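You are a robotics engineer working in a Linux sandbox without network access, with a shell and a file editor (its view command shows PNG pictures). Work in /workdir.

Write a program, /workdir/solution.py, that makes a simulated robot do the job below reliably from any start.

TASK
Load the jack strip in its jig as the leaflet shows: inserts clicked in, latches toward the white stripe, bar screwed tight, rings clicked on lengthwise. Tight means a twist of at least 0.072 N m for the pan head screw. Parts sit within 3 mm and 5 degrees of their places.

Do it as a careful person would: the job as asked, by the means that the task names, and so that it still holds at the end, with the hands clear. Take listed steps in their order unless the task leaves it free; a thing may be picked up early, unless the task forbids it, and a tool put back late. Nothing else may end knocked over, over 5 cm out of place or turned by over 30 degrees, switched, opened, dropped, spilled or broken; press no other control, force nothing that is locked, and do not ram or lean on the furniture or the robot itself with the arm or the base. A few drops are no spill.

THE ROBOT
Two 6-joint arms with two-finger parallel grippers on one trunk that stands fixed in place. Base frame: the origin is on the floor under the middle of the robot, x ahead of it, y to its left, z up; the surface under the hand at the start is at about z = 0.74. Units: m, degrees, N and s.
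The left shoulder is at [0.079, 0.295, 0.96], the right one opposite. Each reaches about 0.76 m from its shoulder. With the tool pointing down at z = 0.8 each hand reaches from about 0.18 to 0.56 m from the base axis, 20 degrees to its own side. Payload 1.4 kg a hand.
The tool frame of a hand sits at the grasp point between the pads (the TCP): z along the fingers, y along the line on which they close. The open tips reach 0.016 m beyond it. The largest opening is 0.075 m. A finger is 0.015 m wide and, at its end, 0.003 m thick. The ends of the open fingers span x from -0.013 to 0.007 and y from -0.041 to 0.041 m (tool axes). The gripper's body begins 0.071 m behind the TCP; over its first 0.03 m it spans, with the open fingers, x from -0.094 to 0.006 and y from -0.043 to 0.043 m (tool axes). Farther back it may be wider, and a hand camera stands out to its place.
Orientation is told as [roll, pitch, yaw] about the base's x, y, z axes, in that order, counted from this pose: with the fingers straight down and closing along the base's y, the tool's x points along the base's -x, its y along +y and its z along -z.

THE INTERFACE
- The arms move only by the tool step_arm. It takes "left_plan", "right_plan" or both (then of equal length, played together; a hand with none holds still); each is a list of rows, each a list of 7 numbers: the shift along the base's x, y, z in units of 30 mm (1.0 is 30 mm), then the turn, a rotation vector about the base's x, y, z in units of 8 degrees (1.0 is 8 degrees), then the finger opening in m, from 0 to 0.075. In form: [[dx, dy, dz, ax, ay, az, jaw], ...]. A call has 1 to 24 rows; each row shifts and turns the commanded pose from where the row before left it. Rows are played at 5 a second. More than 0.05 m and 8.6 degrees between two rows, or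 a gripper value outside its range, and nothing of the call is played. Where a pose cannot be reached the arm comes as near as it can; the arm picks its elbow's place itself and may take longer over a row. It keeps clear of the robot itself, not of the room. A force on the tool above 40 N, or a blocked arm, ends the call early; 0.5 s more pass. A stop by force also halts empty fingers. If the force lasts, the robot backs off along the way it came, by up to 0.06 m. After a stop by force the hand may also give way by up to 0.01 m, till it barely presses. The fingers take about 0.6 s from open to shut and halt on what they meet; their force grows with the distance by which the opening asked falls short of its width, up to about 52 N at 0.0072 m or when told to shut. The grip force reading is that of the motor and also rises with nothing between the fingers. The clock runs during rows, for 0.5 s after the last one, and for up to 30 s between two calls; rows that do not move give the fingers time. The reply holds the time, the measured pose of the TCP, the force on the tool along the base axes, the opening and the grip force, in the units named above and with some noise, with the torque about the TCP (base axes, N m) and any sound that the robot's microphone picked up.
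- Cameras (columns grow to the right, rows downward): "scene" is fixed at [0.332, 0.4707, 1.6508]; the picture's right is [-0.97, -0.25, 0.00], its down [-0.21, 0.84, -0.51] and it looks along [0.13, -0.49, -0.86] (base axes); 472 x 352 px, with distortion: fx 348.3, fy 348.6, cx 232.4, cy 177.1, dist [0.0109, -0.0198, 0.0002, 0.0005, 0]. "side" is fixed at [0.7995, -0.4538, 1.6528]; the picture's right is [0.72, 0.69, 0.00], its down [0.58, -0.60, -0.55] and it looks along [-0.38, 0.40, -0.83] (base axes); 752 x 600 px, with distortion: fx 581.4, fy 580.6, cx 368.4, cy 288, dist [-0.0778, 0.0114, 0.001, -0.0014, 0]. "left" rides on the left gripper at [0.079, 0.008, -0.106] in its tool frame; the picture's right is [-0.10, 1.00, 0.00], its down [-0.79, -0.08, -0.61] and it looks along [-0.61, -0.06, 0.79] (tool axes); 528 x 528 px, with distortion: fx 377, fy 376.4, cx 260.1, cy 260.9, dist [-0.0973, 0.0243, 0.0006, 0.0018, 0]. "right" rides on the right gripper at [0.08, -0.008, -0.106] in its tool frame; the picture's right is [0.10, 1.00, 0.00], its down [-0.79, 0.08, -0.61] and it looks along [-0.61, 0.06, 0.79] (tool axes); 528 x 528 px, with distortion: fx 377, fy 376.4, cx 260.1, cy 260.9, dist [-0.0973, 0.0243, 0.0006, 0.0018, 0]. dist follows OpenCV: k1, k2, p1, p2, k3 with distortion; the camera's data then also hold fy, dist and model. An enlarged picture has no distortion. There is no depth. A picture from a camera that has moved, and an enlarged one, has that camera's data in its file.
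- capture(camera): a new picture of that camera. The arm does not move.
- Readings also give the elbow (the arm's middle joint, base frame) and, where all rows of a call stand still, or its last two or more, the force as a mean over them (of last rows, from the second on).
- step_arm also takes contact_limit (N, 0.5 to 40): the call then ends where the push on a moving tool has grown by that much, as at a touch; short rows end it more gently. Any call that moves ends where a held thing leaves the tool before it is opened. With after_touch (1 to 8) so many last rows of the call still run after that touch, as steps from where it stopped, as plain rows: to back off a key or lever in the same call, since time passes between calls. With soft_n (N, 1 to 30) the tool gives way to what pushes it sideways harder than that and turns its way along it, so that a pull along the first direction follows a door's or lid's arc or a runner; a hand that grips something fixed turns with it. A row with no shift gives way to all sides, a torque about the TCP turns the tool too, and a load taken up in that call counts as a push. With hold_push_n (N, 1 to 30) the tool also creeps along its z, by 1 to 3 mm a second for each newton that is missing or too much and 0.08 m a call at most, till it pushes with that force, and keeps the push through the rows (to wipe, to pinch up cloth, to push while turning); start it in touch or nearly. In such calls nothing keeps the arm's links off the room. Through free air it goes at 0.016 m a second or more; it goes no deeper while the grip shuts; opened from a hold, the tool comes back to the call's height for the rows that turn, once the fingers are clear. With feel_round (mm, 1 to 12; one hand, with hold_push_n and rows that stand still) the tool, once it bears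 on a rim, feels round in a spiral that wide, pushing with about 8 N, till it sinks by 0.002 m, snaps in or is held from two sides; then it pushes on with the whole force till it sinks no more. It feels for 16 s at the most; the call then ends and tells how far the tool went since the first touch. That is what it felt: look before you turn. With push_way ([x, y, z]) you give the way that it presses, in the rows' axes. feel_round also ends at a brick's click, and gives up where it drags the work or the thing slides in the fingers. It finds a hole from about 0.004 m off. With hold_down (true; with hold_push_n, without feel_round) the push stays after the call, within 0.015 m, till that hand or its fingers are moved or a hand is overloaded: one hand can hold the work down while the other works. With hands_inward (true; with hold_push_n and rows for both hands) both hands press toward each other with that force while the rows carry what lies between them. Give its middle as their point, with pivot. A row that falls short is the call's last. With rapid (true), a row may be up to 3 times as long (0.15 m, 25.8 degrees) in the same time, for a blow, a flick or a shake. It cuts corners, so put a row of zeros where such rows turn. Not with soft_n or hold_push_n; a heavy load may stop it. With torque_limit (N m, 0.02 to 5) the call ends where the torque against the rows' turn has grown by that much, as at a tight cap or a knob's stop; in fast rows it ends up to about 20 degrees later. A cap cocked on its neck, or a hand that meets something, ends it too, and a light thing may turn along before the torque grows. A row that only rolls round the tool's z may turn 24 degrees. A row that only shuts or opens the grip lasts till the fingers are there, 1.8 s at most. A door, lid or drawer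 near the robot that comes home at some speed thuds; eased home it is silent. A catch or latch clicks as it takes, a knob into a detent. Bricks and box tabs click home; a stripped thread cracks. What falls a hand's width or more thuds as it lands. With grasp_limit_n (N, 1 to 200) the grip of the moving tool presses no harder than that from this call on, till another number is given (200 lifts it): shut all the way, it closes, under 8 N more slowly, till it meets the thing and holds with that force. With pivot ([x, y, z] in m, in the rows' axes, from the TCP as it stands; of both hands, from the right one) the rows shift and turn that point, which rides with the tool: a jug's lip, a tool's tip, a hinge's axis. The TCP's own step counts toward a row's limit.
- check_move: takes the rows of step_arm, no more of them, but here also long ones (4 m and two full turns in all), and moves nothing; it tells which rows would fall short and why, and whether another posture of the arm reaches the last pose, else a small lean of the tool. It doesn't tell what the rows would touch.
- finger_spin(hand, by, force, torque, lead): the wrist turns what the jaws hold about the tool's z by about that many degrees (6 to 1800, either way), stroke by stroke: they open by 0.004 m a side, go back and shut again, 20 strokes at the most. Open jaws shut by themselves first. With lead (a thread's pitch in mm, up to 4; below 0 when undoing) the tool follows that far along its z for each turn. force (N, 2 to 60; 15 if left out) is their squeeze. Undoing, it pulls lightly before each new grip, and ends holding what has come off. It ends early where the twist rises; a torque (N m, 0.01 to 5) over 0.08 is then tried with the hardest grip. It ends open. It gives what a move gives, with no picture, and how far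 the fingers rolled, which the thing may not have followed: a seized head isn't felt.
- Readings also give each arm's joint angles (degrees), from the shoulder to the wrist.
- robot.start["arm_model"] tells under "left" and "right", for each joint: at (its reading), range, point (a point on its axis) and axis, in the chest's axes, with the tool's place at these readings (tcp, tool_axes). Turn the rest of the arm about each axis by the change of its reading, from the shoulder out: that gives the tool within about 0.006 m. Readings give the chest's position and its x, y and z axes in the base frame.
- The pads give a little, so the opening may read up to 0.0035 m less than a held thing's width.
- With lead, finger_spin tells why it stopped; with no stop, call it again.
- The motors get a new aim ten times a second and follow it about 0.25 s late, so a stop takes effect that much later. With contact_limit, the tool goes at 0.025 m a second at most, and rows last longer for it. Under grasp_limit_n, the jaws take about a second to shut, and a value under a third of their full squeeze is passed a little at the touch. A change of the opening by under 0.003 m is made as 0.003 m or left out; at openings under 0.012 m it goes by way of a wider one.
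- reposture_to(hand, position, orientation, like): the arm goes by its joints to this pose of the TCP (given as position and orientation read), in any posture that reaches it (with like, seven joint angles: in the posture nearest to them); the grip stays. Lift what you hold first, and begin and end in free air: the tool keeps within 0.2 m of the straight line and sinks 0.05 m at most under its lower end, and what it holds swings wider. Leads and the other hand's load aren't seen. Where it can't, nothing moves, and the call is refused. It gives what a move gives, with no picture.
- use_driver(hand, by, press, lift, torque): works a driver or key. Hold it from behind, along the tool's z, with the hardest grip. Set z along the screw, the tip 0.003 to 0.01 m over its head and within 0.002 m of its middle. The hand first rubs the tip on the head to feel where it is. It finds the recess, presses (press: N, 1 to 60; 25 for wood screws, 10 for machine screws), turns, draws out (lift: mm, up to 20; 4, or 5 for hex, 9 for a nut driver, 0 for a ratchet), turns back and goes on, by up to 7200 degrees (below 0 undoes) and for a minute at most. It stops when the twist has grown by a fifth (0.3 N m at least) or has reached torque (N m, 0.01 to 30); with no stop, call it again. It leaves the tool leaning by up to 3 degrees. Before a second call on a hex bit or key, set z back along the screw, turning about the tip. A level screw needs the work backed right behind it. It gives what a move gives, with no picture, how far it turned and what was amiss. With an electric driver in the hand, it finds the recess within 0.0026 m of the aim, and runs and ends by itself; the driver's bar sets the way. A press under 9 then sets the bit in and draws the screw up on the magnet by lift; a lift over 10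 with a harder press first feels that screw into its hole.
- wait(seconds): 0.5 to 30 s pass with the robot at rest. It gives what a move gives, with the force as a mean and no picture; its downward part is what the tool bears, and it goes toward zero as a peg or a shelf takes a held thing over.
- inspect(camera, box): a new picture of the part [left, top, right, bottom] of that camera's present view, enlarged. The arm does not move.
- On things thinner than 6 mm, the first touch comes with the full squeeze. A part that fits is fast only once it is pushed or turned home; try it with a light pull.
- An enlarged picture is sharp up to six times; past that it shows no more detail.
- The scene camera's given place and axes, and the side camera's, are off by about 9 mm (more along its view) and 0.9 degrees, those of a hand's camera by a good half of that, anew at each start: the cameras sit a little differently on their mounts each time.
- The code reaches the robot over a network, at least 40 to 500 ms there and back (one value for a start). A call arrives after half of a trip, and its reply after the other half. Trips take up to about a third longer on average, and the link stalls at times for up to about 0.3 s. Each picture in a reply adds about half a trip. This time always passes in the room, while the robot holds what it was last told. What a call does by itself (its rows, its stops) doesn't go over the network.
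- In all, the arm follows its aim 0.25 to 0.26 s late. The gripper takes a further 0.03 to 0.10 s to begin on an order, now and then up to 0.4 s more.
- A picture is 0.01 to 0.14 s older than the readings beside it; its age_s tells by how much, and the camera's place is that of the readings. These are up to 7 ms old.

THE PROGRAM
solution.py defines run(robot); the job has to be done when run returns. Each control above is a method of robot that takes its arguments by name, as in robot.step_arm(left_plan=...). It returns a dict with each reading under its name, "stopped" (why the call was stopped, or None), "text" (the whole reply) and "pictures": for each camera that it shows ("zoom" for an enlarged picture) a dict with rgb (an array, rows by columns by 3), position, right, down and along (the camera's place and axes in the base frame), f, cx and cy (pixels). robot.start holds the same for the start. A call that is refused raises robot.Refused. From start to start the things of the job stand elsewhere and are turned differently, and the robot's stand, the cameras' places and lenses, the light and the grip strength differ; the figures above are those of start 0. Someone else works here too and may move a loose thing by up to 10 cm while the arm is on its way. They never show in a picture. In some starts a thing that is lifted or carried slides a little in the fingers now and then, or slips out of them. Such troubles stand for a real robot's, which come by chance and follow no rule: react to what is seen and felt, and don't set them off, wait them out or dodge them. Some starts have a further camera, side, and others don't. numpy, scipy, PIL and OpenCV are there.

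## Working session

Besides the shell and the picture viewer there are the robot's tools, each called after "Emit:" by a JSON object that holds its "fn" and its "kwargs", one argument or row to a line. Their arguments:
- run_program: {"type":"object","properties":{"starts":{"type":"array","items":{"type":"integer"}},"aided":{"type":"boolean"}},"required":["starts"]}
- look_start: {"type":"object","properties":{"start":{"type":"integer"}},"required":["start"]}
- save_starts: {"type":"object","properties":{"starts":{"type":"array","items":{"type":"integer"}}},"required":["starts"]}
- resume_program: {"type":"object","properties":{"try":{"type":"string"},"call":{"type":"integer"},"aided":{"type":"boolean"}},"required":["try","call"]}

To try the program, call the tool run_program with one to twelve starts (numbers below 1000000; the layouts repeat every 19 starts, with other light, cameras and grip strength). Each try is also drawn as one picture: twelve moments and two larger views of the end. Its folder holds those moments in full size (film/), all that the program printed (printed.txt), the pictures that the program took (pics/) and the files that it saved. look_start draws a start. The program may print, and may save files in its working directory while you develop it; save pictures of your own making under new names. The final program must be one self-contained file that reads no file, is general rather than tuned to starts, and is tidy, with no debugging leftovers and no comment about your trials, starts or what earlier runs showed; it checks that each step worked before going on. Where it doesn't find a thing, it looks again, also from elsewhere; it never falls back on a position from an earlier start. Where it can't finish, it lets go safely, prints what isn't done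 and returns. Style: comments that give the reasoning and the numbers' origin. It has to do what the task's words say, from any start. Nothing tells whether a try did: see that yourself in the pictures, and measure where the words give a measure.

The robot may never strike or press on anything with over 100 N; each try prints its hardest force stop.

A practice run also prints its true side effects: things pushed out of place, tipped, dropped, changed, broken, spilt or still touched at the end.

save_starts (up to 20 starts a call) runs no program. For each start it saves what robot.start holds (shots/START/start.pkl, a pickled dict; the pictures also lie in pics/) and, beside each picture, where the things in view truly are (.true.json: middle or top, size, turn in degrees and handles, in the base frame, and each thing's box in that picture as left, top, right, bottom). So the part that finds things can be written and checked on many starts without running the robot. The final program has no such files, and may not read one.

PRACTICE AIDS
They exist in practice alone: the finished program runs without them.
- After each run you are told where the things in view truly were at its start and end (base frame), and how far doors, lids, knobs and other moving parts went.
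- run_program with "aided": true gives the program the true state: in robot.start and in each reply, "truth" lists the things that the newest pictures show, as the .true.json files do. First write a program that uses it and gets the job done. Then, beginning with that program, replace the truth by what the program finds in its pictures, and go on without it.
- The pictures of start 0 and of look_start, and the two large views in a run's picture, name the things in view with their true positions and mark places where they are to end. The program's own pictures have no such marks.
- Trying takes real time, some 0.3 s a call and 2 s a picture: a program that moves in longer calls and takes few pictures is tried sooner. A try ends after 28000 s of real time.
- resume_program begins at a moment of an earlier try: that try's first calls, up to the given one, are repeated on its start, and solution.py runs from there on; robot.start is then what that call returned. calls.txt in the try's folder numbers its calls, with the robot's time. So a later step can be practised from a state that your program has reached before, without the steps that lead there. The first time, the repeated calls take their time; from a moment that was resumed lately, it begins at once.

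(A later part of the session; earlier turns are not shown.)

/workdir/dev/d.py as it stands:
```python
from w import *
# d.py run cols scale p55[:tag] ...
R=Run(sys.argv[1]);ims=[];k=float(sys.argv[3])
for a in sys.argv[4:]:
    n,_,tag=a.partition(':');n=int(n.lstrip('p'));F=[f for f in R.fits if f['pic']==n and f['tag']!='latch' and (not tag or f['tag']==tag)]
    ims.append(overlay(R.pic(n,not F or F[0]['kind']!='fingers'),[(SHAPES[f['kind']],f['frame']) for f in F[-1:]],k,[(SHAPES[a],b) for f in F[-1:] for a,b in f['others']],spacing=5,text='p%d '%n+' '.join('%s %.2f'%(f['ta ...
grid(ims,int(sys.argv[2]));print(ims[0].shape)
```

```bash
cd /workdir/dev; cat l.sh; ls ../runs | tail -14; W=210 ./l.sh 019_start41 305 345
```

```text
#!/bin/bash
# l.sh run from to [grep]
awk -v a=$2 -v b=$3 '{c=substr($2,2)+0} c>=a&&c<=b' /workdir/runs/$1/log.txt | grep -E "${4:-.}" | sed -E "s/'stopped in.*//; s/np.float64//g; s/ +/ /g; s/^ ?[0-9.]+ //" | cut -c1-${W:-220}
018_start33
018_start34
019_start35
019_start36
019_start37
019_start38
019_start39
019_start40
019_start41
019_start42
019_start43
019_start44
019_start45
019_start46
c305 mv r 21 [ -86.3 -327.7 27.7] lag [ 0.7 -1.3 0.6 -0. 0.2 -0.2] F [-4. -0.8 2.1] T [-0.02, -0.04, -0.06] jaw 28.00 0.00 
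c306 fit spot p171 yellow [ -83.8 -321.5 -31.5 -0. 0.4 59. ] 0.74 [ 2.24 3.24 -0.36 -0.04 0.08 0.04]
c306 fit latch p171 yellow [ -83.8 -321.5 -31.5 -0. 0.4 59. ] 1.67
c307 mv r 2 [ -83.5 -324.4 13.8] lag [ 1.2 -1.2 2.1 -0.1 0. 0.1] F [ 0. -0.8 2.4] T [0.01, 0.02, 0.04] jaw 28.00 0.00 
c308 mv r 3 [ -84.5 -322.9 1.6] lag [ 0.8 -0.3 0.9 -0.2 0. 0.2] F [-1.1 0.2 1.9] T [-0.01, 0.04, -0.02] jaw 28.00 0.00 
c308 at grip [ 0.25 0.32 -0.13 -0.13 0.02 0.13]
c309 mv r 4 [ -84.5 -323. 1.6] lag [ 0.8 -0.4 0.9 -0.2 0. 0.2] F [-1.1 0. 3. ] T [0.01, 0.06, 0.0] jaw 15.40 56.90 
c309 gripped [ 0.25 0.22 -0.13 -0.13 0.02 0.13]
c310 TRUE yellow phone jack [0.422, -0.323, 0.778] -31.00 0
c310 mv r 5 [ -84.6 -322.8 25.6] lag [ 0.1 0.4 -1.1 -0.1 0.1 0.2] F [ 3.5 -0.4 -3.5] T [0.0, -0.03, 0.0] jaw 15.40 56.70 
c311 fit held p172 yellow [ -83.6 -320.8 -7.5 0.1 0.7 59.1] 0.76 [-0.93 0.19 0.47 -0.18 0.18 0.16] [ 3. 0.19 33.32]
c311 leaving [(0.43833567276936003), (8.303651827933406)]
c311 travel right height 86.72
c312 TRUE yellow phone jack [0.505, -0.069, 0.794] -90.00 0
c312 mv r 24 [ -2.6 -66.7 43.9] lag [0.3 1.7 0.5 0.3 0.1 0.3] F [2.5 0.2 0.9] T [0.01, 0.03, 0.0] jaw 15.40 56.80 
c313 fit tie p173 strip [-0.5 1.9 -0.2 -0.2 0.1 0. ] 0.63 [-0.49 1.95 0.02]
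c313 fit held p174 yellow [ 0.6 -68.5 10. 0.4 0.3 0.3] 0.68 [ 0.07 -0.08 0.17 0.11 0.21 -0.02] [ 3.07 0.12 33.49]
c313 line_up miss [-0.58 0.21 -0.04 -0.42 -0.32 -0.31]
c314 TRUE yellow phone jack [0.505, -0.069, 0.789] -90.00 0
c314 mv r 2 [ -2. -68.9 39. ] lag [0.5 1.5 1.6 0.3 0.1 0.3] F [0.7 0.3 1.3] T [0.02, 0.08, 0.05] jaw 15.40 56.90 
c315 fit tie p175 strip [-0.1 -0. 0.1 -0. 0. -0. ] 0.63 [-0.09 -0.02 0.13]
c315 line_up miss [-0.63 0.16 -1.4 -0.46 -0.26 -0.32]
c316 TRUE yellow phone jack [0.505, -0.069, 0.782] -90.00 0
c316 mv r 6 [ -2. -69.8 31.3] lag [ 0.4 0.7 4.5 0.4 -0.1 0.2] F [3.2 1.9 6.6] T [0.0, 0.11, -0.02] jaw 15.40 57.10 
c317 fit tie p177 strip [ 0.4 -1. -0.9 -0. 0. -0. ] 0.62 [ 0.34 -1.01 -0.86]
c317 over [0.5 0.03 5.71 0.54 0.08 0.25]
c318 TRUE yellow phone jack [0.505, -0.069, 0.781] -90.00 1
c318 mv r 2 [ -3.3 -67.7 31.1] lag [-0. 1.8 5. 0.4 -0.2 0.4] F [5.8 2.6 8.9] T [0.07, 0.07, 0.02] jaw 15.40 57.60 
c319 fit tie p179 strip [-1.1 0.9 -0.4 -0.1 0. 0.1] 0.63 [-1.04 0.94 -0.29]
c319 over [ 0.53 0.03 5.37 0.61 -0.1 0.09]
c320 TRUE yellow phone jack [0.505, -0.069, 0.781] -90.00 0
c320 mv r 2 [ -2.2 -68.7 31.1] lag [ 0.5 1.8 6.2 0.3 -0.2 0.4] F [-5.8 -3.7 7.1] T [0.08, -0.02, 0.03] jaw 15.40 57.40 
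c321 fit tie p181 strip [ 0. -0. -0.2 0. 0. 0. ] 0.65 [ 0.03 -0.04 -0.24]
c321 over [ 0.53 0.04 5.36 0.59 -0.09 0.08]
c322 mv r 2 [ -2.4 -69. 31. ] lag [ 1. 1.5 7.4 0.5 -0.5 0.4] F [4.9 2.3 9.2] T [-0.07, 0.06, 0.06] jaw 15.40 57.10 
c323 fit tie p183 strip [-0. -0.2 -0. 0. 0.1 -0.1] 0.64 [-0.08 -0.17 -0.09]
c323 over [ 0.52 0.05 4.86 0.76 -0.43 0.07]
c324 mv r 4 [ -2.2 -68.4 32.3] lag [ 1. 1.8 1.6 0.5 -0.4 0.4] F [-2.7 -1.7 0.5] T [0.0, 0.05, 0.05] jaw 15.40 56.90 
c325 TRUE yellow phone jack [0.504, -0.069, 0.778] -90.00 1
c325 mv r 11 [ -3.1 -68.1 28.3] lag [ 0.1 2.1 -2.4 0.3 -0.7 0.2] F [-6.6 -4.5 7.5] T [0.05, -0.03, 0.03] jaw 15.40 57.10 {'hold_push_n': 28, 'push_way': [0, 0, -1], 'feel_round': 3} ['the right tool went since 
c326 fit tie p185 strip [-0.5 0.7 -0.2 -0. -0. 0. ] 0.62 [-0.47 0.73 -0.21]
c326 over [ 0.6 0.06 2.32 0.62 -0.64 -0.17]
c327 mv r 4 [ -2.9 -68.7 27.4] lag [-0.3 0.2 8.9 0. 0. 0.1] F [ 2.3 -0.9 15.1] T [0.03, 0.1, 0.06] jaw 15.40 57.10 
c328 TRUE yellow phone jack [0.504, -0.069, 0.776] -90.00 1
c328 mv r 4 [ -3.2 -69.1 24.3] lag [-0.5 -0.2 10.8 0. 0. 0.1] F [ 2.6 -0.4 18.5] T [-0.05, 0.21, 0.04] jaw 15.40 57.10 ['heard: snap']
c329 mv r 2 [ -2.4 -68.5 26.1] lag [ 0.2 0.3 2.6 0. -0.1 0.1] F [-7.8 -5.1 5.7] T [0.1, 0.01, 0.02] jaw 15.40 56.40 
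c330 mv r 3 [ -6.7 -70.6 19.4] lag [-4.2 -1.8 -4.2 -0.5 1. 0. ] F [ 6.3 2.9 -0.4] T [0.0, 0.06, 0.0] jaw 22.40 0.10 
c331 mv r 3 [ -3.3 -68.2 27.7] lag [-4.1 -0.4 -5.6 -0.4 1.1 0. ] F [-2.6 -1.6 -2.2] T [0.06, -0.06, 0.0] jaw 22.40 0.10 
c332 mv r 3 [ -3. -68. 50.5] lag [-4.3 -0.1 -5.2 -0.3 1. -0.2] F [ 1.1 1.6 -2.1] T [0.07, -0.03, 0.01] jaw 22.40 0.00 
c333 mv r 0 [ -2.9 -67.6 50. ] lag [ 0.1 0.4 -0.5 0.1 0. 0. ] F [-3.1 -3. -0.3] T [0.0, 0.04, 0.04] jaw 22.40 0.10 reset 
c333 STEP the green insert in port 5 0
c333 take green 10.08 right 21.00 [ 0. -25. 106.]
c333 travel right height 70.09
c334 mv r 33 [ -94. -275.7 70.6] lag [14. 6.7 39.9 -4.4 3.9 -9.9] F [ 6.5 0.9 -0.3] T [-0.04, 0.0, -0.03] jaw 33.30 0.10 
c335 mv r 33 [-106.8 -282.9 30.1] lag [ 0.8 -0.5 -0. -0.4 0.1 -0.3] F [0. 0.3 1.4] T [-0.05, 0.04, 0.02] jaw 33.30 0.00 
c336 fit spot p187 green [ -99.3 -262.4 -22.2 -0.1 0.2 11.8] 0.04 [ 9.75 15.24 10.11 -0.02 0.02 -3.82]
c336 TROUBLE it is no longer where it was seen
c336 STEP the green insert in port 5 1
c337 mv r 3 [-107. -282.9 30.1] lag [ 0.6 -0.5 -0. -0.5 0.2 -0.3] F [-0.5 0.4 2. ] T [-0.07, 0.07, -0.01] jaw 33.30 0.10 
c338 mv r 3 [-107.3 -282.8 29.4] lag [ 0.3 -0.4 -0.7 -0.3 0.1 0.1] F [-3.4 0.6 0.5] T [-0.04, 0.04, -0.05] jaw 40.30 0.00 
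c339 mv r 1 [-107.4 -282.7 31.5] lag [ 0. -0.1 -2.3 -0.2 0.3 0.2] F [ 0.8 0.7 -3.1] T [-0.01, -0.01, -0.02] jaw 40.30 0.00 
c340 mv r 3 [-107.9 -282.9 54.7] lag [-0.6 -0.2 -1.7 -0.2 0.1 0.1] F [-1.5 -0.7 -2.2] T [-0.03, -0.06, 0.0] jaw 40.30 0.10 
c341 mv r 0 [-108.4 -283. 54.2] lag [-0.6 -0.1 -0.5 -0. 0.1 -0.1] F [-0.9 0.5 0.9] T [0.02, 0.03, 0.01] jaw 40.30 0.10 reset 
c341 travel right height 54.66
c342 mv r 27 [-114.3 -281.9 163.2] lag [-0.1 -0.3 -0.4 0.4 0.2 0.7] F [-3.3 0. -1.2] T [0.03, -0.03, 0.06] jaw 40.30 0.00 
c343 mv r 27 [-113.9 -281.4 163.4] lag [ 0.3 0.2 -0.1 0.1 0. 0.3] F [-1.4 -1.7 -1.7] T [0.02, -0.03, 0.03] jaw 40.30 0.10 
c344 travel right height 66.57
c345 mv r 10 [ -12.3 -291.8 67.2] lag [-1.1 1.1 0.6 0.2 0.1 -0.1] F [-7.8 -0.4 -0.6] T [0.02, 0.03, 0.0] jaw 40.30 0.10 
```

```bash
cd /workdir/dev; W=200 ./l.sh 019_start41 346 400 | grep -v "fit tie" | cut -c1-190 | head -75
```

```text
c346 fit adopt p189 green [ -34.5 -292.8 -30.6 0. -0.5 -162.7] 0.72 0.75
c346 fit latch p189 green [ -34.5 -292.8 -30.6 0. -0.5 -162.7] -0.96
c346 take green 11.57 right 21.00 [ -0. 15. -73.]
c346 travel right height 32.53
c347 mv r 19 [ -34.9 -295.7 31.4] lag [-1.3 -0.2 -1.1 -0.2 0.1 0.5] F [ 0.2 0.7 -1.8] T [-0.05, 0.04, 0.04] jaw 33.30 0.10 
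c348 fit spot p190 green [ -35.2 -291.5 -30.5 -0.1 0.5 17.4] 0.66 [-0.69 1.3 0.12 0.23 0.51 0.15]
c348 fit latch p190 green [ -35.2 -291.5 -30.5 -0.1 0.5 17.4] 4.04
c349 mv r 2 [ -34.9 -295.1 18.5] lag [-0.9 -0.7 0.9 -0.1 -0. 0.2] F [-2.7 0.9 1.3] T [-0.09, 0.03, -0.02] jaw 33.30 0.10 
c350 mv r 2 [ -34.6 -294.6 9.4] lag [-1.1 -0.7 1.6 -0.2 -0. 0.3] F [-2.7 0.6 2. ] T [-0.07, 0.01, -0.02] jaw 33.30 0.00 
c351 mv r 1 [ -34.4 -294.4 8. ] lag [-1.2 -0.6 1.1 -0.3 -0. 0.5] F [-4.6 0.2 1. ] T [0.0, 0.04, 0.03] jaw 33.30 0.10 
c351 at grip [-0.46 -0.08 0.37 -0.13 -0.01 0.28]
c352 TRUE green fiber coupler [0.472, -0.292, 0.756] -73.00 0
c352 mv r 4 [ -33.8 -295. 8.2] lag [-0.6 -1.2 1.3 -0.1 -0.1 0.2] F [0.4 0.9 0.5] T [-0.03, 0.04, -0.01] jaw 20.20 56.60 
c352 gripped [ 0.15 -0.68 0.57 -0. -0.06 0.05]
c353 TRUE green fiber coupler [0.471, -0.292, 0.778] -73.00 0
c353 mv r 5 [ -34.3 -294.5 31.1] lag [-0.4 -0.2 -1.5 0. 0.1 0.1] F [ 0.1 0.6 -1.7] T [-0.01, -0.06, 0.01] jaw 20.20 56.70 
c354 fit held p191 green [ -35.7 -290.4 -8.4 0.5 1.1 17.7] 0.66 [ 0.31 -0.1 0.97 0.44 0.56 0.02] [-6.02 -0.1 39.3 ]
c354 leaving [(11.512683446009454), (12.18950834560995)]
c354 travel right height 92.62
c355 TRUE green fiber coupler [0.505, 0.008, 0.817] -90.00 0
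c355 mv r 17 [-1.1 5. 71.9] lag [-0.9 -0.8 3.1 0.2 0.1 0.2] F [1.2 1.3 1.2] T [0.0, 0.03, 0.09] jaw 20.20 57.10 
c356 fit held p193 green [ 0.2 7.9 32.8 0.2 0.5 0.3] 0.68 [ 0.14 -0.02 0.01 -0. 0.16 -0.05] [-5.88 -0.12 39.31]
c356 line_up miss [-0.18 1.82 -3.64 -0.18 -0.54 -0.34]
c357 TRUE green fiber coupler [0.505, 0.008, 0.814] -90.00 0
c357 mv r 1 [-0. 4.6 69.5] lag [-0.6 -0.8 2.7 0.3 0.3 0.4] F [-0.3 -0.8 1.8] T [0.02, 0.02, 0.01] jaw 20.20 56.90 
c358 fit held p195 green [ 0.8 8.4 30.8 -0. 0.7 0.1] 0.66 [ 0.27 -0.05 -0.52 0.02 -0.16 0.16] [-5.61 -0.17 38.79]
c358 line_up miss [-0.81 1.32 -1.56 0.04 -0.68 -0.12]
c359 TRUE green fiber coupler [0.504, 0.007, 0.808] -90.00 1
c359 mv r 1 [-1.2 4.1 65. ] lag [-1.8 -1.5 -1.1 -0.1 0.7 0.3] F [ 7.3 2.6 -1.7] T [0.01, 0.04, 0.03] jaw 19.90 57.40 
c360 fit held p197 green [-1. 7.1 24.4 -0.4 0.6 -0.1] 0.65 [-0.25 0.09 0.46 -0.11 0.09 -0.13] [-5.86 -0.08 39.26]
c360 line_up miss [ 0.98 2.6 4.82 0.35 -0.56 0.12]
c361 TRUE green fiber coupler [0.505, 0.008, 0.811] -90.00 1
c361 mv r 1 [-0.3 4.5 66.3] lag [-1. -1.7 -2.3 0. 0.3 0.2] F [ 6.5 2.3 -0.8] T [-0.03, -0.02, 0.04] jaw 19.90 57.60 
c362 fit held p199 green [ 0.6 8.5 27.2 -0. 0. -0.2] 0.68 [ 0.08 -0.05 -0.13 0.06 -0.05 0.12] [-5.78 -0.13 39.13]
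c362 line_up miss [-0.59 1.23 1.98 0.03 -0.04 0.18]
c363 TRUE green fiber coupler [0.506, 0.009, 0.813] -90.00 1
c363 mv r 1 [ 0.3 5.7 68.2] lag [-0.1 -1. -1.5 0. 0.1 0.2] F [-1.4 -0.4 -2.8] T [0.02, -0.06, 0.03] jaw 19.90 57.10 
c364 fit held p201 green [ 1.3 9.8 28.5 0.2 -0.2 -0.1] 0.69 [-0.21 0.02 0.37 -0.03 0.14 0.05] [-6. -0.11 39.5 ]
c364 line_up miss [-1.31 -0.02 0.65 -0.18 0.17 0.14]
c365 TRUE green fiber coupler [0.504, 0.01, 0.813] -90.00 1
c365 mv r 1 [-1.1 6. 68.6] lag [-1.1 -1. -1.7 0.1 0.1 0.1] F [ 6.9 3.6 -1.5] T [-0.05, 0.04, 0.06] jaw 19.90 56.60 
c366 fit held p203 green [-0.3 10.1 29.1 0.1 -0.1 -0.1] 0.68 [ 0.23 -0.01 -0.39 0. -0.12 -0. ] [-5.76 -0.12 39.11]
c366 line_up miss [ 0.25 -0.32 0.11 -0.1 0.08 0.09]
c367 TRUE green fiber coupler [0.504, 0.01, 0.793] -90.00 1
c367 mv r 6 [-0.4 5.9 46.9] lag [-0.5 -1.1 1.9 0.2 0. 0.1] F [-4.7 -3.1 1.2] T [-0.02, 0.02, 0.0] jaw 19.90 56.80 
c368 line_up miss [ 0.15 -1.05 -4.69 -0.26 0.36 0.1 ]
c369 TRUE green fiber coupler [0.505, 0.01, 0.79] -90.00 1
c369 mv r 1 [-0.8 7.3 45.1] lag [-0.4 0.2 2.9 0.1 -0.3 0.1] F [-2.1 -1.3 1.2] T [0.05, 0.01, 0.0] jaw 19.90 56.80 
c370 line_up miss [-0.93 -0.94 -1.78 0.09 0.45 0.11]
c371 TRUE green fiber coupler [0.506, 0.01, 0.788] -90.00 1
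c371 mv r 1 [ 1. 6. 42.9] lag [ 1.1 -0.2 1.8 -0.1 -0.1 -0. ] F [-7.1 -3.6 1.3] T [-0.04, -0.02, 0.01] jaw 19.90 56.70 
c372 line_up miss [-1.04 -1.04 0.38 0.24 0.18 0.11]
c373 TRUE green fiber coupler [0.506, 0.01, 0.787] -90.00 1
c373 mv r 1 [ 0.3 6.6 42.9] lag [ 1.5 0.2 1.6 -0.2 -0.2 -0.1] F [0.3 0.1 0.4] T [0.02, 0.02, 0.0] jaw 19.90 56.80 
c374 line_up miss [-0.94 -0.98 0.5 0.3 0.16 0.11]
c375 TRUE green fiber coupler [0.503, 0.009, 0.784] -90.00 1
c375 mv r 1 [-1.2 5.3 40.8] lag [ 0.5 -0.7 -0.8 -0.4 -0.1 -0.3] F [9.1 4.6 0.1] T [-0.1, 0.02, 0.02] jaw 19.90 56.60 
c376 TRUE green fiber coupler [0.504, 0.009, 0.784] -90.00 1
c376 line_up miss [ 1.23 0.12 3.66 0.29 -0.18 0.15]
c377 TRUE green fiber coupler [0.503, 0.01, 0.786] -90.00 1
c377 mv r 1 [-1.7 5.7 41.3] lag [ 0.2 -0.5 -2.3 -0.4 0.1 -0.1] F [-2.1 -1.2 -1.8] T [-0.05, -0.02, -0.03] jaw 19.90 57.10 
c378 line_up miss [ 1.5 -0.37 2.08 0.11 -0.25 -0.14]
c379 TRUE green fiber coupler [0.505, 0.011, 0.789] -90.00 1
c379 mv r 1 [-0.1 6.8 44.8] lag [ 1.3 0.2 0. -0.4 -0. -0. ] F [-3.8 -1.8 -1.4] T [0.0, -0.07, -0.04] jaw 19.90 57.20 
c380 TRUE green fiber coupler [0.505, 0.01, 0.782] -90.00 1
c380 mv r 6 [-0.9 6.6 36.7] lag [ 0.5 -0. 2.4 -0.4 0.1 -0.1] F [-1. 0. 2.] T [-0.11, 0.01, -0.03] jaw 19.90 56.60 
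c381 over [ 0.06 0.29 5.39 -0.11 0.15 0.1 ]
c382 TRUE green fiber coupler [0.505, 0.01, 0.78] -90.00 1
c382 mv r 2 [-0.8 6.4 36.1] lag [ 0.3 0.2 2.6 0.1 0.1 -0. ] F [6.9 4. 2.3] T [-0.21, 0.04, -0.05] jaw 19.90 56.80 
c383 over [-0.13 0.34 3.93 0.39 0.13 -0.03]
c384 mv r 4 [-1.1 6.2 34.2] lag [-0.2 0.5 6. 0.1 0.3 0. ] F [-5.1 -2.5 6.9] T [-0.27, -0.05, -0.07] jaw 19.90 57.40 
c385 TRUE green fiber coupler [0.505, 0.009, 0.78] -90.00 1
c385 mv r 4 [-2.1 6.7 33.1] lag [-1.2 1. 9.9 0.8 0.5 0.2] F [-1.6 -3. 12.3] T [-0.44, 0.08, -0.03] jaw 19.90 57.10 
c386 TRUE red alarm jack [0.505, -0.01, 0.776] -90.00 0
c386 mv r 4 [-2.5 6.8 31.9] lag [-1.6 1.1 13.7 1.1 1. 0.1] F [-5.7 -5.6 17.3] T [-0.48, 0.04, -0.04] jaw 19.90 57.00 
```

```bash
cd /workdir/dev; W=200 ./l.sh 019_start41 386 396 | grep -v "fit tie" | cut -c1-190 | head -30; python3 d.py 019_start41 3 0.8 p203:held p217 p219 p221 2>&1 | tail -3
```

```text
c386 TRUE red alarm jack [0.505, -0.01, 0.776] -90.00 0
c386 mv r 4 [-2.5 6.8 31.9] lag [-1.6 1.1 13.7 1.1 1. 0.1] F [-5.7 -5.6 17.3] T [-0.48, 0.04, -0.04] jaw 19.90 57.00 
c387 mv r 4 [-2.6 6.9 30.6] lag [-1.7 1.1 17.4 1.6 1.1 0.1] F [-6.2 -8.7 21.7] T [-0.48, 0.09, -0.04] jaw 19.90 56.80 
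c388 mv r 4 [-2.9 6.7 29.5] lag [-2. 1. 21.3 2.1 1.3 0.2] F [-2.8 -7.9 25. ] T [-0.66, 0.28, 0.03] jaw 19.90 57.60 
c389 TRUE blue data jack [0.505, 0.03, 0.776] -90.00 0
c389 TRUE yellow phone jack [0.505, 0.069, 0.776] -91.00 1
c389 TRUE red alarm jack [0.505, -0.009, 0.776] -90.00 0
c389 TRUE yellow phone jack [0.505, -0.068, 0.776] -90.00 1
c389 TRUE green fiber coupler [0.505, 0.01, 0.778] -90.00 0
c389 mv r 4 [-3. 8. 26.8] lag [-2.1 2.3 23.6 2.8 1.5 0.3] F [-2.2 -8.6 27.6] T [-0.52, 0.11, -0.06] jaw 19.90 57.20 
c390 TRUE red alarm jack [0.505, -0.009, 0.776] -90.00 1
c390 TRUE green fiber coupler [0.505, 0.01, 0.778] -90.00 2
c390 mv r 4 [-1.5 8.1 33.9] lag [-0.6 2.4 0.7 1.4 0.4 0.2] F [ 0.3 -1.5 -1.7] T [0.36, 0.01, 0.06] jaw 19.90 56.90 
c390 TROUBLE it did not click
c390 STEP the green insert in port 5 2
c391 mv r 3 [-1.5 8.1 33.9] lag [-0.6 2.4 0.8 1.4 0.3 0.2] F [ 1.4 -1.2 -2.7] T [0.37, 0.0, 0.06] jaw 19.90 56.60 
c392 TRUE yellow phone jack [0.505, 0.068, 0.777] -91.00 1
c392 TRUE blue data jack [0.505, -0.029, 0.778] -90.00 1
c392 TRUE red alarm jack [0.505, -0.01, 0.778] -90.00 2
c392 TRUE yellow phone jack [0.505, -0.068, 0.778] -90.00 1
c392 TRUE green fiber coupler [0.505, 0.01, 0.779] -90.00 2
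c392 TRUE jack strip [0.505, 0.0, 0.786] -90.00 1
c392 mv r 1 [-1.2 7.9 35.7] lag [-0.2 2.1 -0.5 1.1 0.4 0.2] F [-1. -0.8 -3.5] T [0.27, -0.01, 0.0] jaw 19.90 57.30 
c393 TRUE blue data jack [0.502, 0.024, 0.791] -90.00 4
c393 TRUE yellow phone jack [0.502, 0.063, 0.788] -91.00 4
c393 TRUE blue data jack [0.502, -0.035, 0.794] -90.00 3
c393 TRUE red alarm jack [0.502, -0.015, 0.793] -90.00 4
c393 TRUE blue data jack [0.503, 0.082, 0.788] -90.00 3
c393 TRUE yellow phone jack [0.502, -0.074, 0.797] -90.00 3
c393 TRUE green fiber coupler [0.502, 0.004, 0.794] -90.00 4
(422, 422, 3)
```

```bash
cd /workdir; cat src/30_parts.py | sed -n 1,173p
```

```text
# ---------------------------------------------------------------------------
# The parts. All sizes were measured by fitting these shapes to close-up
# pictures; the ports' pitch sets the scale.
# ---------------------------------------------------------------------------

# The leaflet: the colour for each of the ports 1 to 10, and the order in which they go in.
LOADING = ("blue", "yellow", "white", "blue", "green", "red", "blue", "white", "yellow", "green")
INSERT_ORDER = ("blue", "red", "yellow", "green", "white")

COUNTS = {"bar": 1, "screw": 2, "ring": 2, **{colour: LOADING.count(colour) for colour in LOADING}}
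HOLDERS = {"ring holder": ("ring", 5.3), "screw holder": ("screw", 5.5)}   # what stands in it, and how deep

PITCH = 19.5
PORTS = [(4.5 - port) * PITCH for port in range(10)]
POST = 112.0            # from the strip's middle to each screw
POCKET_FLOOR = 35.3     # the bar rests this high above the plate
NOSE = 7.4              # an insert enters its port this deep
INSERT_TOPS = {"blue": 29.35, "yellow": 29.35, "red": 29.35, "green": 31.5, "white": 19.45}
BAR_HEIGHT, BAR_TAB = 11.0, 3.0
RING_HOLE = 48.6        # from the bar's middle to each ring
SCREW_HEAD, SCREW_SHANK = 4.1, 9.85
HEAD_MIDDLE = (SCREW_SHANK + 2) * MM * Z
THREAD = 34.0           # a screw's tip meets the thread this high above the plate
RING_PEG = 7.0
FINGERTIP = 12.8        # beyond the tool's origin, as pictures show it
PAD = 16.0              # the pads touch this far beyond it, as the robot's description says
WIDE_OPEN = 0.075

# The port numbers as pen strokes, in tenths of a millimetre to the right and upward.
DIGITS = {
    "1": "-17,20 1,29 0,-27 | -17,-27 17,-27",
    "2": "-18,20 -9,28 6,28 14,19 11,6 -15,-17 -21,-27 16,-28",
    "3": "-18,20 -6,29 11,26 15,10 -3,0 16,-10 13,-26 -7,-30 -19,-19",
    "4": "9,-29 10,29 3,28 -24,-14 20,-15",
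    "5": "13,28 -16,28 -18,2 3,7 16,-2 13,-23 -5,-29 -20,-19",
    "6": "13,23 2,29 -13,24 -20,0 -13,-25 1,-30 14,-23 15,-2 2,5 -16,-2",
    "7": "-20,29 17,28 -2,-5 -9,-29",
    "8": "-6,-1 -19,17 -9,29 10,28 16,15 6,5 -19,-7 -15,-27 8,-30 18,-15 5,4",
    "9": "-17,-22 -5,-30 11,-24 18,1 11,25 -4,29 -18,21 -16,-3 7,-6 12,10",
    "0": "-2,29 -14,23 -17,-2 -13,-24 1,-30 13,-22 16,0 13,22 3,29",
}


def port_numbers():
    """Without its numbers the strip looks the same when shifted by one port."""
    corner, step = np.array([-22.0, -100.0]), 0.05
    mask = np.zeros((220, 4000), np.uint8)
    for port, y in enumerate(PORTS):
        number = str(port + 1)
        for place, digit in enumerate(number):
            middle = np.array([-16.75, y - 5.0 * (place - (len(number) - 1) / 2)])
            for stroke in DIGITS[digit].split("|"):
                right, up = np.array([point.split(",") for point in stroke.split()], float).T / 10
                cells = (np.c_[up, -right] + middle - corner) / step
                cv2.polylines(mask, [cells[:, ::-1].round().astype(np.int32)], False, 1, int(1.2 / step))
    return Lettering(mask, corner, step)


def make_strip():
    """Origin: top middle of the plate; x toward the stripe, y toward port 1. With its jig."""
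    lead, half_x, half_y, cut = 0.9, 8.17, 7.41, 3.14   # a port, its chamfer and its two keyed corners
    wall = ((lead, 0), (0, -lead), (0, -8))
    pieces = [port_numbers(),
              Piece(block((14.95, 20.7), (-100.15, 100.15), (-1, 0.05)), "white"),
              Piece(block((-42.65, 42.65), (-150, 150), (-28, -8), 2.5), "wood")]
    for above, below in zip([None] + PORTS, PORTS + [None]):
        rib = [(101.8, 0), (101.8, -8)] if above is None else [(above - half_y - out, z) for out, z in wall]
        rib += [(-101.8, 0), (-101.8, -8)] if below is None else [(below + half_y + out, z) for out, z in wall]
        pieces.append(Piece([(x, y, z) for x in (-12, 12) for y, z in rib], "black"))
    for s in (-1, 1):
        rail = [(22, 0), (22, -8)] + [(half_x + out, z) for out, z in wall]
        pieces.append(Piece([(s * x, y, z) for y in (-101.8, 101.8) for x, z in rail], "black"))
        for y in PORTS:
            key = [(u - half_x, y + s * (half_y - v), z) for out, z in wall
                   for far in [cut + 1.5 - 1.414 * out] for u, v in ((-1.5, -1.5), (far, -1.5), (-1.5, far))]
            pieces.append(Piece(key, "black"))
        floor, top = POCKET_FLOOR, POCKET_FLOOR + 4
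        end = [(block((-22, 22), (101.8, 127), (-8, -2)), "black"),
               (block((-11.75, 11.75), (POST - 7.9, POST + 7.9), (-8, 30.4), 1), "black"),
               (block((-12, 12), (POST - 8, POST + 11.4), (29.4, floor)), "black"),
               ([(x, POST + y, z) for x in (-12, 12) for y, z in
                 ((11.4, floor), (11.4, top), (9.4, top), (7.9, top - 1.5), (7.9, floor))], "black"),
               (block((-35, 35), (127.4, 145), (-10, -0.8), 1.2), "wood"),
               (block((-12, 12), (150, 172), (-28, -24)), "unknown")]   # the bracket that holds the jig down
        for t in (-1, 1):
            end += [([(t * x, POST + y, z) for y in (-8, 7.9) for x, z in
                      ((12, floor), (12, top), (9.85, top), (8.35, top - 1.5), (8.35, floor))], "black"),
                    (block((t * 22.5, t * 35), (102, 127.4), (-10, -0.8), 1.2), "wood")]
        pieces += [Piece(np.multiply(points, (1, s, 1)), paint) for points, paint in end]
    return Shape(pieces)


def make_insert(colour):
    """Origin: middle of the nose's underside; x toward the latch."""
    top = INSERT_TOPS[colour]
    nose = [(x, s * y) for x, y in ((8.05, 7.25), (-5.05, 7.25), (-8.05, 4.25)) for s in (-1, 1)]
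    latch = [(x, y, z) for y in (-4.5, 4.5) for x, z in ((9.5, 8.4), (10.8, 8.4), (11.85, 18), (9.5, 18))]
    pieces = [Piece(block((-10.5, 10.5), (-8.2, 8.2), (NOSE, top), 1), colour),
              Piece(prism(nose, (0, NOSE + 1)), colour), Piece(latch, colour)]
    if colour == "white":       # coax coupler: nut, barrel and core
        pieces += [Piece(lathe([(6.5, top - 1), (6.5, 21.6), (5.7, 22.4)], 6, phase=0.5), "brass"),
                   Piece(lathe([(4.7, top), (4.7, 32.15), (3.5, 33.35)], 10, phase=0.5), "brass"),
                   Piece(lathe([(3.06, top), (3.06, 33.55)], 10, phase=0.5), "white")]
    for s in (-1, 1):
        if colour == "green":   # fibre coupler: two dust caps
            pieces.append(Piece(block((-4.06, 4.06), (s * 0.7, s * 6.3), (top - 1, 32.6), 0.4), "white"))
        elif colour != "white":  # jack: two rows of teeth
            pieces += [Piece(block((x - 1.55, x + 1.55), (s * 2.9, s * 7.9), (top - 1.3, 30.6), 0.45), "white")
                       for x in np.arange(-2, 3) * 4.2]
            pieces.append(Piece(block((-8.4, 8.4), (s * 3.1, s * 7.6), (top - 1, 29.5)), "black"))
    return Shape(pieces)


def make_bar():
    """Origin: middle of the underside; y along the bar."""
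    square = [(1.414 * half, z) for half, z in ((3.27, 0), (3.27, BAR_HEIGHT - 1), (4.27, BAR_HEIGHT))]
    round_hole = [(3.0, 0), (3.0, BAR_TAB - 0.7), (3.7, BAR_TAB)]
    pieces = []
    for s in (-1, 1):
        pieces += pierced((-8.05, 8.05), (s * 99.7, s * 119.4), (0, s * POST), round_hole, "steel", 12)
        pieces += pierced((-8.05, 8.05), (0, s * 99.7), (0, s * RING_HOLE), square, "steel", 4, 0.5)
        pieces.append(Piece(lathe(square[:2], 4, (0, s * RING_HOLE), 0.5), "hole"))   # its walls look dark
    return Shape(pieces)


def make_ring():
    """Origin: tip of the peg; x along the ring."""
    boxes = [((-15, 15), (-6, 6), (0, 4.1)), ((-3.1, 3.1), (-3.1, 3.1), (-RING_PEG, 2))]
    for s in (-1, 1):
        boxes += [((s * 15, s * 11.05), (-6, 6), (4.1, 22.25)), ((s * 15, s * 1.55), (-6, 6), (22.25, 26.2))]
    return Shape([Piece(block(*box, 0.93) + RING_PEG * Z, "orange") for box in boxes])


def make_screw():
    """Origin: the tip."""
    neck, top = SCREW_SHANK, SCREW_SHANK + SCREW_HEAD
    return Shape([Piece(lathe([(4.56, neck), (4.56, top - 1.1), (3.65, top)], 20), "shiny"),
                  Piece(lathe([(2.87, neck + 1), (2.87, top + 0.01)], 20), "recess"),
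                  Piece(lathe([(2.5, 1), (2.5, neck + 1)]), "shiny"),
                  Piece(lathe([(1.75, 0), (2.1, 1)]), "shiny")])


def make_holder(half_width, thickness, height, foot):
    """A wooden block on a foot with two brackets. Origin: middle of its top; y along it."""
    return Shape([Piece(block((-half_width, half_width), (-50.2, 50.2), (-thickness, 0), 0.3), "wood"),
                  Piece(block((-foot, foot), (-72, 72), (-height, 5.5 - height)), "unknown")])


def finger_pieces(opening, paint):
    """In the tool's frame. The side toward the camera is straight, the back slopes at 45 degrees."""
    def section(up, thick, back_thick, inset=0.0):
        inner, z = opening / MM / 2 - 0.76 + 0.066 * up, FINGERTIP - up
        front, back = 7.0 - 0.033 * up - inset, -5.1 - 1.0 * up
        return [(front, inner, z), (front, inner + thick - 0.7, z), (front - 0.7, inner + thick, z),
                (back, inner, z), (back, inner + back_thick, z)]

    knee = section(24.1, 6.7, 5)
    halves = section(0, 3.1, 3.1, 0.5) + section(0.5, 3.6, 3.6) + knee, knee + section(66, 22.6, 10)
    return [Piece(np.multiply(half, (1, s, 1)), paint) for half in halves for s in (-1, 1)]


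def make_hand(opening):
    """What the hand hides from its own camera."""
    body = Piece(block((-94, 6), (-90, 90), (-101, -50)), "unknown")
    return Shape(finger_pieces(opening, "unknown") + [body])


SHAPES = {colour: make_insert(colour) for colour in INSERT_TOPS}
SHAPES.update({"strip": make_strip(), "bar": make_bar(), "ring": make_ring(), "screw": make_screw(),
               "ring holder": make_holder(18.4, 9, 10, 14), "screw holder": make_holder(17, 11, 15.5, 17),
               "fingers": Shape(finger_pieces(WIDE_OPEN, "black"))})
```

```bash
cd /workdir/dev; for s in 39 44 45 42; do echo "== $s"; grep -nE "STEP|TROUBLE|take |leaving" ../runs/019_start$s/log.txt | sed -E "s/np.float64//g; s/ +/ /g" | awk '{ $1=""; print }' | grep -B4 -A2 "did not click" | cut -c1-120; done
```

```text
== 39
 752.5 c442 leaving [(5.597764998630224), (16.434801338512848)]
 811.4 c478 STEP the green insert in port 10 0
 811.4 c478 take green 2.37 right 21.00 [ 0. -5. 80.]
 830.9 c487 leaving [(2.700782789694728), (10.449984827591708)]
 856.6 c504 TROUBLE it did not click
 856.6 c504 STEP the green insert in port 10 1
 861.1 c508 leaving [(8.994316218643656), (10.396751542066172)]
--
 905.6 c535 leaving [(4.172605493366323), (12.91799689346537)]
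 973.8 c600 TROUBLE it landed on something
 973.8 c600 STEP the white insert in port 3 1
 979.2 c604 leaving [(6.086434353080728), (13.171072408311165)]
 c651 TROUBLE it did not click
 c651 STEP the white insert in port 3 2
 c655 leaving [(5.4227454282456735), (13.171072408311169)]
 c687 TROUBLE it did not click
 c687 STEP the white insert in port 3 3
 c691 leaving [(inf), (14.368015250316732)]
== 44
 590.6 c300 leaving [(0.81875675250046), (8.705593655508405)]
 652.3 c337 STEP the green insert in port 5 0
 652.3 c337 take green 8.37 right 21.00 [ 0. -30. 54.]
 664.2 c344 leaving [(11.180294250553704), (13.597830723807004)]
 741.5 c408 TROUBLE it did not click
 741.5 c408 STEP the green insert in port 5 1
 746.4 c412 leaving [(19.572584825123087), (13.82897318821572)]
== 45
 683.5 c362 leaving [(6.955137779641707), (13.889772781892896)]
 725.3 c392 STEP the green insert in port 10 0
 725.3 c392 take green 2.35 right 21.00 [ 0. -5. 73.]
 747.4 c403 leaving [(9.313933505875292), (10.55656018568199)]
 787.5 c434 TROUBLE it did not click
 787.5 c434 STEP the green insert in port 10 1
 792.4 c438 leaving [(9.190010540603168), (10.494598703045927)]
 817.5 c455 TROUBLE it did not click
 817.5 c455 STEP the green insert in port 10 2
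 822.3 c459 leaving [(8.89598475732681), (10.347585811407749)]
 852.9 c482 TROUBLE it did not click
 852.9 c482 STEP the green insert in port 10 3
 857.8 c486 leaving [(108.9643798162407), (10.381783340864692)]
== 42
 c1209 leaving [(16.842027915049762)]
 c1593 STEP the left ring 0
 c1593 take ring 11.06 right 12.00 [ -0. -40. -0.]
 c1601 leaving [(12.959882100264487)]
 c1635 TROUBLE it did not click
 c1635 STEP the left ring 1
 c1639 leaving [(13.23750806835751)]
```

```bash
cd /workdir/dev; W=170 ./l.sh 019_start39 486 526 | grep -vE "fit tie|line_up|travel" | head -90
```

```text
c486 TRUE green fiber coupler [0.415, -0.239, 0.778] -100.00 0
c486 mv r 5 [ -90.7 -238.4 31.3] lag [-0.2 -0.5 -1.3 -0.1 0.2 -0. ] F [ 0.9 1.6 -2.3] T [0.01, -0.06, -0.02] jaw 19.90 50.80 
c487 fit held p283 green [ -90.6 -238.8 -7.2 -0.6 0.5 -9.7] 0.58 [-0.22 0.4 -1.18 -0.22 -0.06 0.15] [ 2.81 0.4 37.76]
c487 leaving [(2.700782789694728), (10.449984827591708)]
c488 TRUE green fiber coupler [0.505, -0.091, 0.812] -90.00 0
c488 mv r 17 [ -1.4 -88.9 67.2] lag [-1.6 -0.7 0.1 -0.2 0.4 0.1] F [5. 2.4 1.1] T [-0.01, 0.01, 0.06] jaw 19.90 51.10 
c489 fit held p285 green [ -1. -92. 29.2 0.5 -0.3 -0.3] 0.66 [ 0.47 -0.15 -1.01 0.13 -0.61 0.32] [ 3.28 0.24 36.75]
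c490 TRUE green fiber coupler [0.508, -0.087, 0.814] -90.00 0
c490 mv r 1 [ 1.3 -87.1 68.2] lag [ 1.1 0.3 1.5 0.2 -0.1 0.1] F [-0.4 -0.2 0.5] T [0.0, -0.02, 0.04] jaw 19.90 51.50 
c491 TRUE green fiber coupler [0.508, -0.087, 0.813] -90.00 0
c491 fit held p287 green [ 2. -87.3 30.7 0.6 -0.6 -0.2] 0.69 [-0.15 0.08 0.23 -0.09 0.04 -0.07] [ 3.13 0.32 36.99]
c492 TRUE green fiber coupler [0.507, -0.086, 0.813] -90.00 0
c492 mv r 1 [ -0. -87.2 67.7] lag [ 0.6 0.2 1.6 0.2 -0.2 0.1] F [-10.8 -5.8 -0.8] T [0.05, 0.0, 0.04] jaw 19.90 51.10 
c493 fit held p289 green [ 1. -86.9 30.4 0.3 -0.6 -0. ] 0.67 [-0.1 -0.04 0.24 0.07 0.1 -0.05] [ 3.03 0.28 37.23]
c494 TRUE green fiber coupler [0.505, -0.087, 0.789] -90.00 0
c494 mv r 6 [ -0.9 -86.7 43.7] lag [-0.1 0.6 2.5 0.1 0. 0.1] F [3. 1.9 1.3] T [0.02, 0.08, 0.03] jaw 19.90 51.20 
c495 TRUE green fiber coupler [0.505, -0.087, 0.788] -90.00 0
c496 TRUE green fiber coupler [0.505, -0.087, 0.778] -90.00 0
c496 TRUE green fiber coupler [0.505, 0.01, 0.777] -90.00 0
c496 mv r 6 [ -0.8 -87.1 33.1] lag [-0. 0.2 2.2 -0.1 -0. 0.1] F [1.1 1.3 1.9] T [-0.01, 0.04, 0.0] jaw 19.90 51.20 
c497 over [ 0.27 0.36 2.48 0.04 -0.36 0.05]
c498 TRUE green fiber coupler [0.505, -0.088, 0.778] -90.00 1
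c498 mv r 4 [ -0.2 -88.2 31.7] lag [ 0.4 -1. 5.8 -0.2 -0.1 0. ] F [5.7 3.3 9.3] T [0.05, 0.13, 0.01] jaw 19.90 51.30 
c499 TRUE green fiber coupler [0.506, -0.088, 0.778] -90.00 1
c499 mv r 4 [ 0. -88.9 30.5] lag [ 0.6 -1.6 9.7 -0.5 -0.3 0. ] F [ 4.7 1.8 14.3] T [0.07, 0.15, 0.04] jaw 19.90 51.00 
c500 mv r 4 [ -0.5 -89.1 29. ] lag [ 0.2 -1.8 13.2 -0.6 -0.4 -0.1] F [ 2.3 2.9 19. ] T [0.16, 0.19, 0.02] jaw 19.90 50.60 
c501 mv r 4 [ -0.8 -89.4 28.1] lag [-0.2 -2. 17.3 -0.9 -0.3 0. ] F [-0.6 1. 23.3] T [0.24, 0.2, 0.06] jaw 19.90 50.50 
c502 TRUE yellow phone jack [0.505, -0.068, 0.776] -90.00 1
c502 mv r 4 [ -2.2 -90. 26.1] lag [-1.5 -2.5 20.3 -1.2 -0.2 0. ] F [-0.6 0.7 28. ] T [0.24, 0.24, 0.04] jaw 19.90 51.10 
c503 mv r 4 [ -3.7 -90.9 21.4] lag [-3. -3.5 20.5 -1.4 0.1 -0.1] F [-4.4 -0.7 29.3] T [0.4, 0.12, 0.08] jaw 19.90 51.00 
c504 TRUE green fiber coupler [0.506, -0.087, 0.779] -90.00 1
c504 mv r 4 [ 0.3 -88.3 33.6] lag [ 0.8 -1. 2.8 -0.7 -0.4 -0.1] F [-0.2 -0.1 1.2] T [-0.09, 0.0, 0.0] jaw 19.90 50.90 
c504 TROUBLE it did not click
c504 STEP the green insert in port 10 1
c505 TRUE green fiber coupler [0.505, -0.087, 0.779] -90.00 1
c505 mv r 3 [ 0.1 -88.4 33.2] lag [ 0.6 -1.2 2.4 -0.7 -0.3 -0.1] F [-1.6 -1. 2.6] T [-0.09, 0.01, -0.03] jaw 19.90 50.60 
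c506 mv r 1 [ 0.5 -87.9 34.4] lag [ 1. -0.7 0.5 -0.7 -0.2 -0.1] F [-8.1 -4.2 -0.1] T [-0.02, -0.02, 0.01] jaw 19.90 51.50 
c507 TRUE yellow phone jack [0.505, 0.068, 0.776] -91.00 0
c507 TRUE green fiber coupler [0.505, -0.087, 0.797] -90.00 1
c507 TRUE red alarm jack [0.505, -0.009, 0.776] -89.00 1
c507 mv r 3 [ -0.2 -88.1 53. ] lag [ 0.4 -0.6 -3.8 -0.5 0. -0.1] F [ 2.6 1. -1.9] T [-0.01, -0.08, 0.0] jaw 19.90 50.90 
c508 TRUE green fiber coupler [0.504, -0.087, 0.797] -90.00 1
c508 mv r 0 [ -0.6 -88.3 52.1] lag [-0.4 -0.2 -0.9 -0.1 0. -0. ] F [-1.9 -2. -1.5] T [-0.01, -0.01, -0.04] jaw 19.90 50.40 reset 
c508 leaving [(8.994316218643656), (10.396751542066172)]
c509 TRUE green fiber coupler [0.506, -0.088, 0.811] -90.00 1
c509 mv r 6 [ 1. -87.5 66.5] lag [ 0.8 0.1 -0.1 -0.4 0.3 -0.2] F [4.9 3.9 0.7] T [-0.07, -0.01, -0.03] jaw 19.90 50.80 
c510 fit held p295 green [ 0.4 -88.7 28.2 -0.4 -0.1 -0.1] 0.69 [ 0.01 -0.04 -0.03 0.09 0.03 0.04] [ 3.04 0.24 37.2 ]
c511 TRUE green fiber coupler [0.504, -0.089, 0.787] -90.00 1
c511 mv r 6 [ -1.6 -88.9 41.3] lag [-0.2 -0.7 0.3 -0.4 0.3 -0.2] F [2.8 3.3 0.8] T [-0.05, 0.06, -0.03] jaw 19.90 50.70 
c513 TRUE green fiber coupler [0.506, -0.088, 0.787] -90.00 0
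c513 mv r 1 [ -0.3 -87.5 41.8] lag [ 0.6 -0.3 0.8 -0.5 -0. -0.2] F [ 5.3 4. -1. ] T [-0.01, 0.01, -0.03] jaw 19.90 51.20 
c515 TRUE green fiber coupler [0.505, -0.088, 0.78] -90.00 0
c515 mv r 5 [ -0.3 -87.5 34.5] lag [ 0.3 -0. 2.1 -0.4 -0. -0.2] F [1.5 1.8 1.8] T [-0.02, 0.02, -0.02] jaw 19.90 51.40 
c516 over [ 0.44 -0.07 4.36 -0.06 -0.5 -0.11]
c517 TRUE green fiber coupler [0.505, -0.088, 0.778] -90.00 0
c517 mv r 4 [ -0.7 -87.6 31.6] lag [-0.2 -0.1 3.9 -0.4 -0. -0.2] F [3.2 2.4 6.5] T [0.0, 0.08, -0.03] jaw 19.90 51.00 
c518 TRUE green fiber coupler [0.506, -0.088, 0.778] -90.00 0
c518 mv r 4 [ -0.6 -87.6 30.8] lag [-0.1 -0. 8.2 -0.4 -0.1 -0.2] F [ 4.2 3.2 12.6] T [0.09, 0.11, -0.05] jaw 19.90 50.30 
c519 mv r 4 [ -0.9 -87.9 29.3] lag [-0.3 -0.3 11.7 -0.4 -0.1 -0.2] F [ 1.8 3.7 16.8] T [0.08, 0.21, -0.02] jaw 19.90 51.10 
c520 TRUE green fiber coupler [0.505, -0.088, 0.777] -90.00 1
c520 mv r 4 [ -1.3 -88.1 27.5] lag [-0.7 -0.4 14.9 -0.3 -0.1 -0.3] F [ 1.1 2.7 22.5] T [0.09, 0.47, 0.01] jaw 19.90 50.40 ['heard: snap']
c521 TRUE blue data jack [0.505, 0.029, 0.776] -90.00 2
c521 TRUE green fiber coupler [0.505, -0.088, 0.777] -90.00 0
c521 TRUE yellow phone jack [0.505, -0.069, 0.776] -90.00 1
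c521 TRUE green fiber coupler [0.505, 0.009, 0.777] -90.00 0
c521 mv r 3 [ -0.7 -88.4 31.9] lag [-0.3 -0.9 -0.7 -0.1 -0. -0.3] F [-2. -0.8 -1.7] T [-0.11, 0.0, -0.02] jaw 19.90 51.20 
c522 mv r 3 [ -1. -88. 31.6] lag [-0.6 -0.5 -1. -0.1 -0. 0. ] F [0.3 0.8 0.5] T [0.01, 0.0, 0.01] jaw 27.00 0.00 
c523 mv r 1 [ 0.5 -87.9 35.1] lag [ 0.8 -0.2 -0.8 0. -0.1 0.2] F [-7.2 -3.5 -0.1] T [0.03, -0.05, 0.01] jaw 27.00 0.00 
c524 mv r 3 [ -0.7 -88.4 53.9] lag [ 0.2 -0.5 -3. -0.1 0.1 0. ] F [-6.1 -3.6 -1.5] T [0.0, -0.02, 0.05] jaw 27.00 0.10 
c525 mv r 0 [ -1.5 -88.5 52.9] lag [-0.8 -0.1 -1. -0.1 0.1 0.1] F [6.2 3.8 0.1] T [-0.03, 0.03, -0.02] jaw 27.00 0.10 reset 
c525 STEP the white insert in port 3 0
c525 take white 5.22 left 9.40 [ -0. -20. -115.]
c526 mv r 28 [-263.6 -451.7 174.5] lag [15.4 0.5 0.8 0.3 -0.1 5. ] F [ 3.7 -3.5 1.3] T [0.07, -0.01, 0.05] jaw 27.00 0.00 
```

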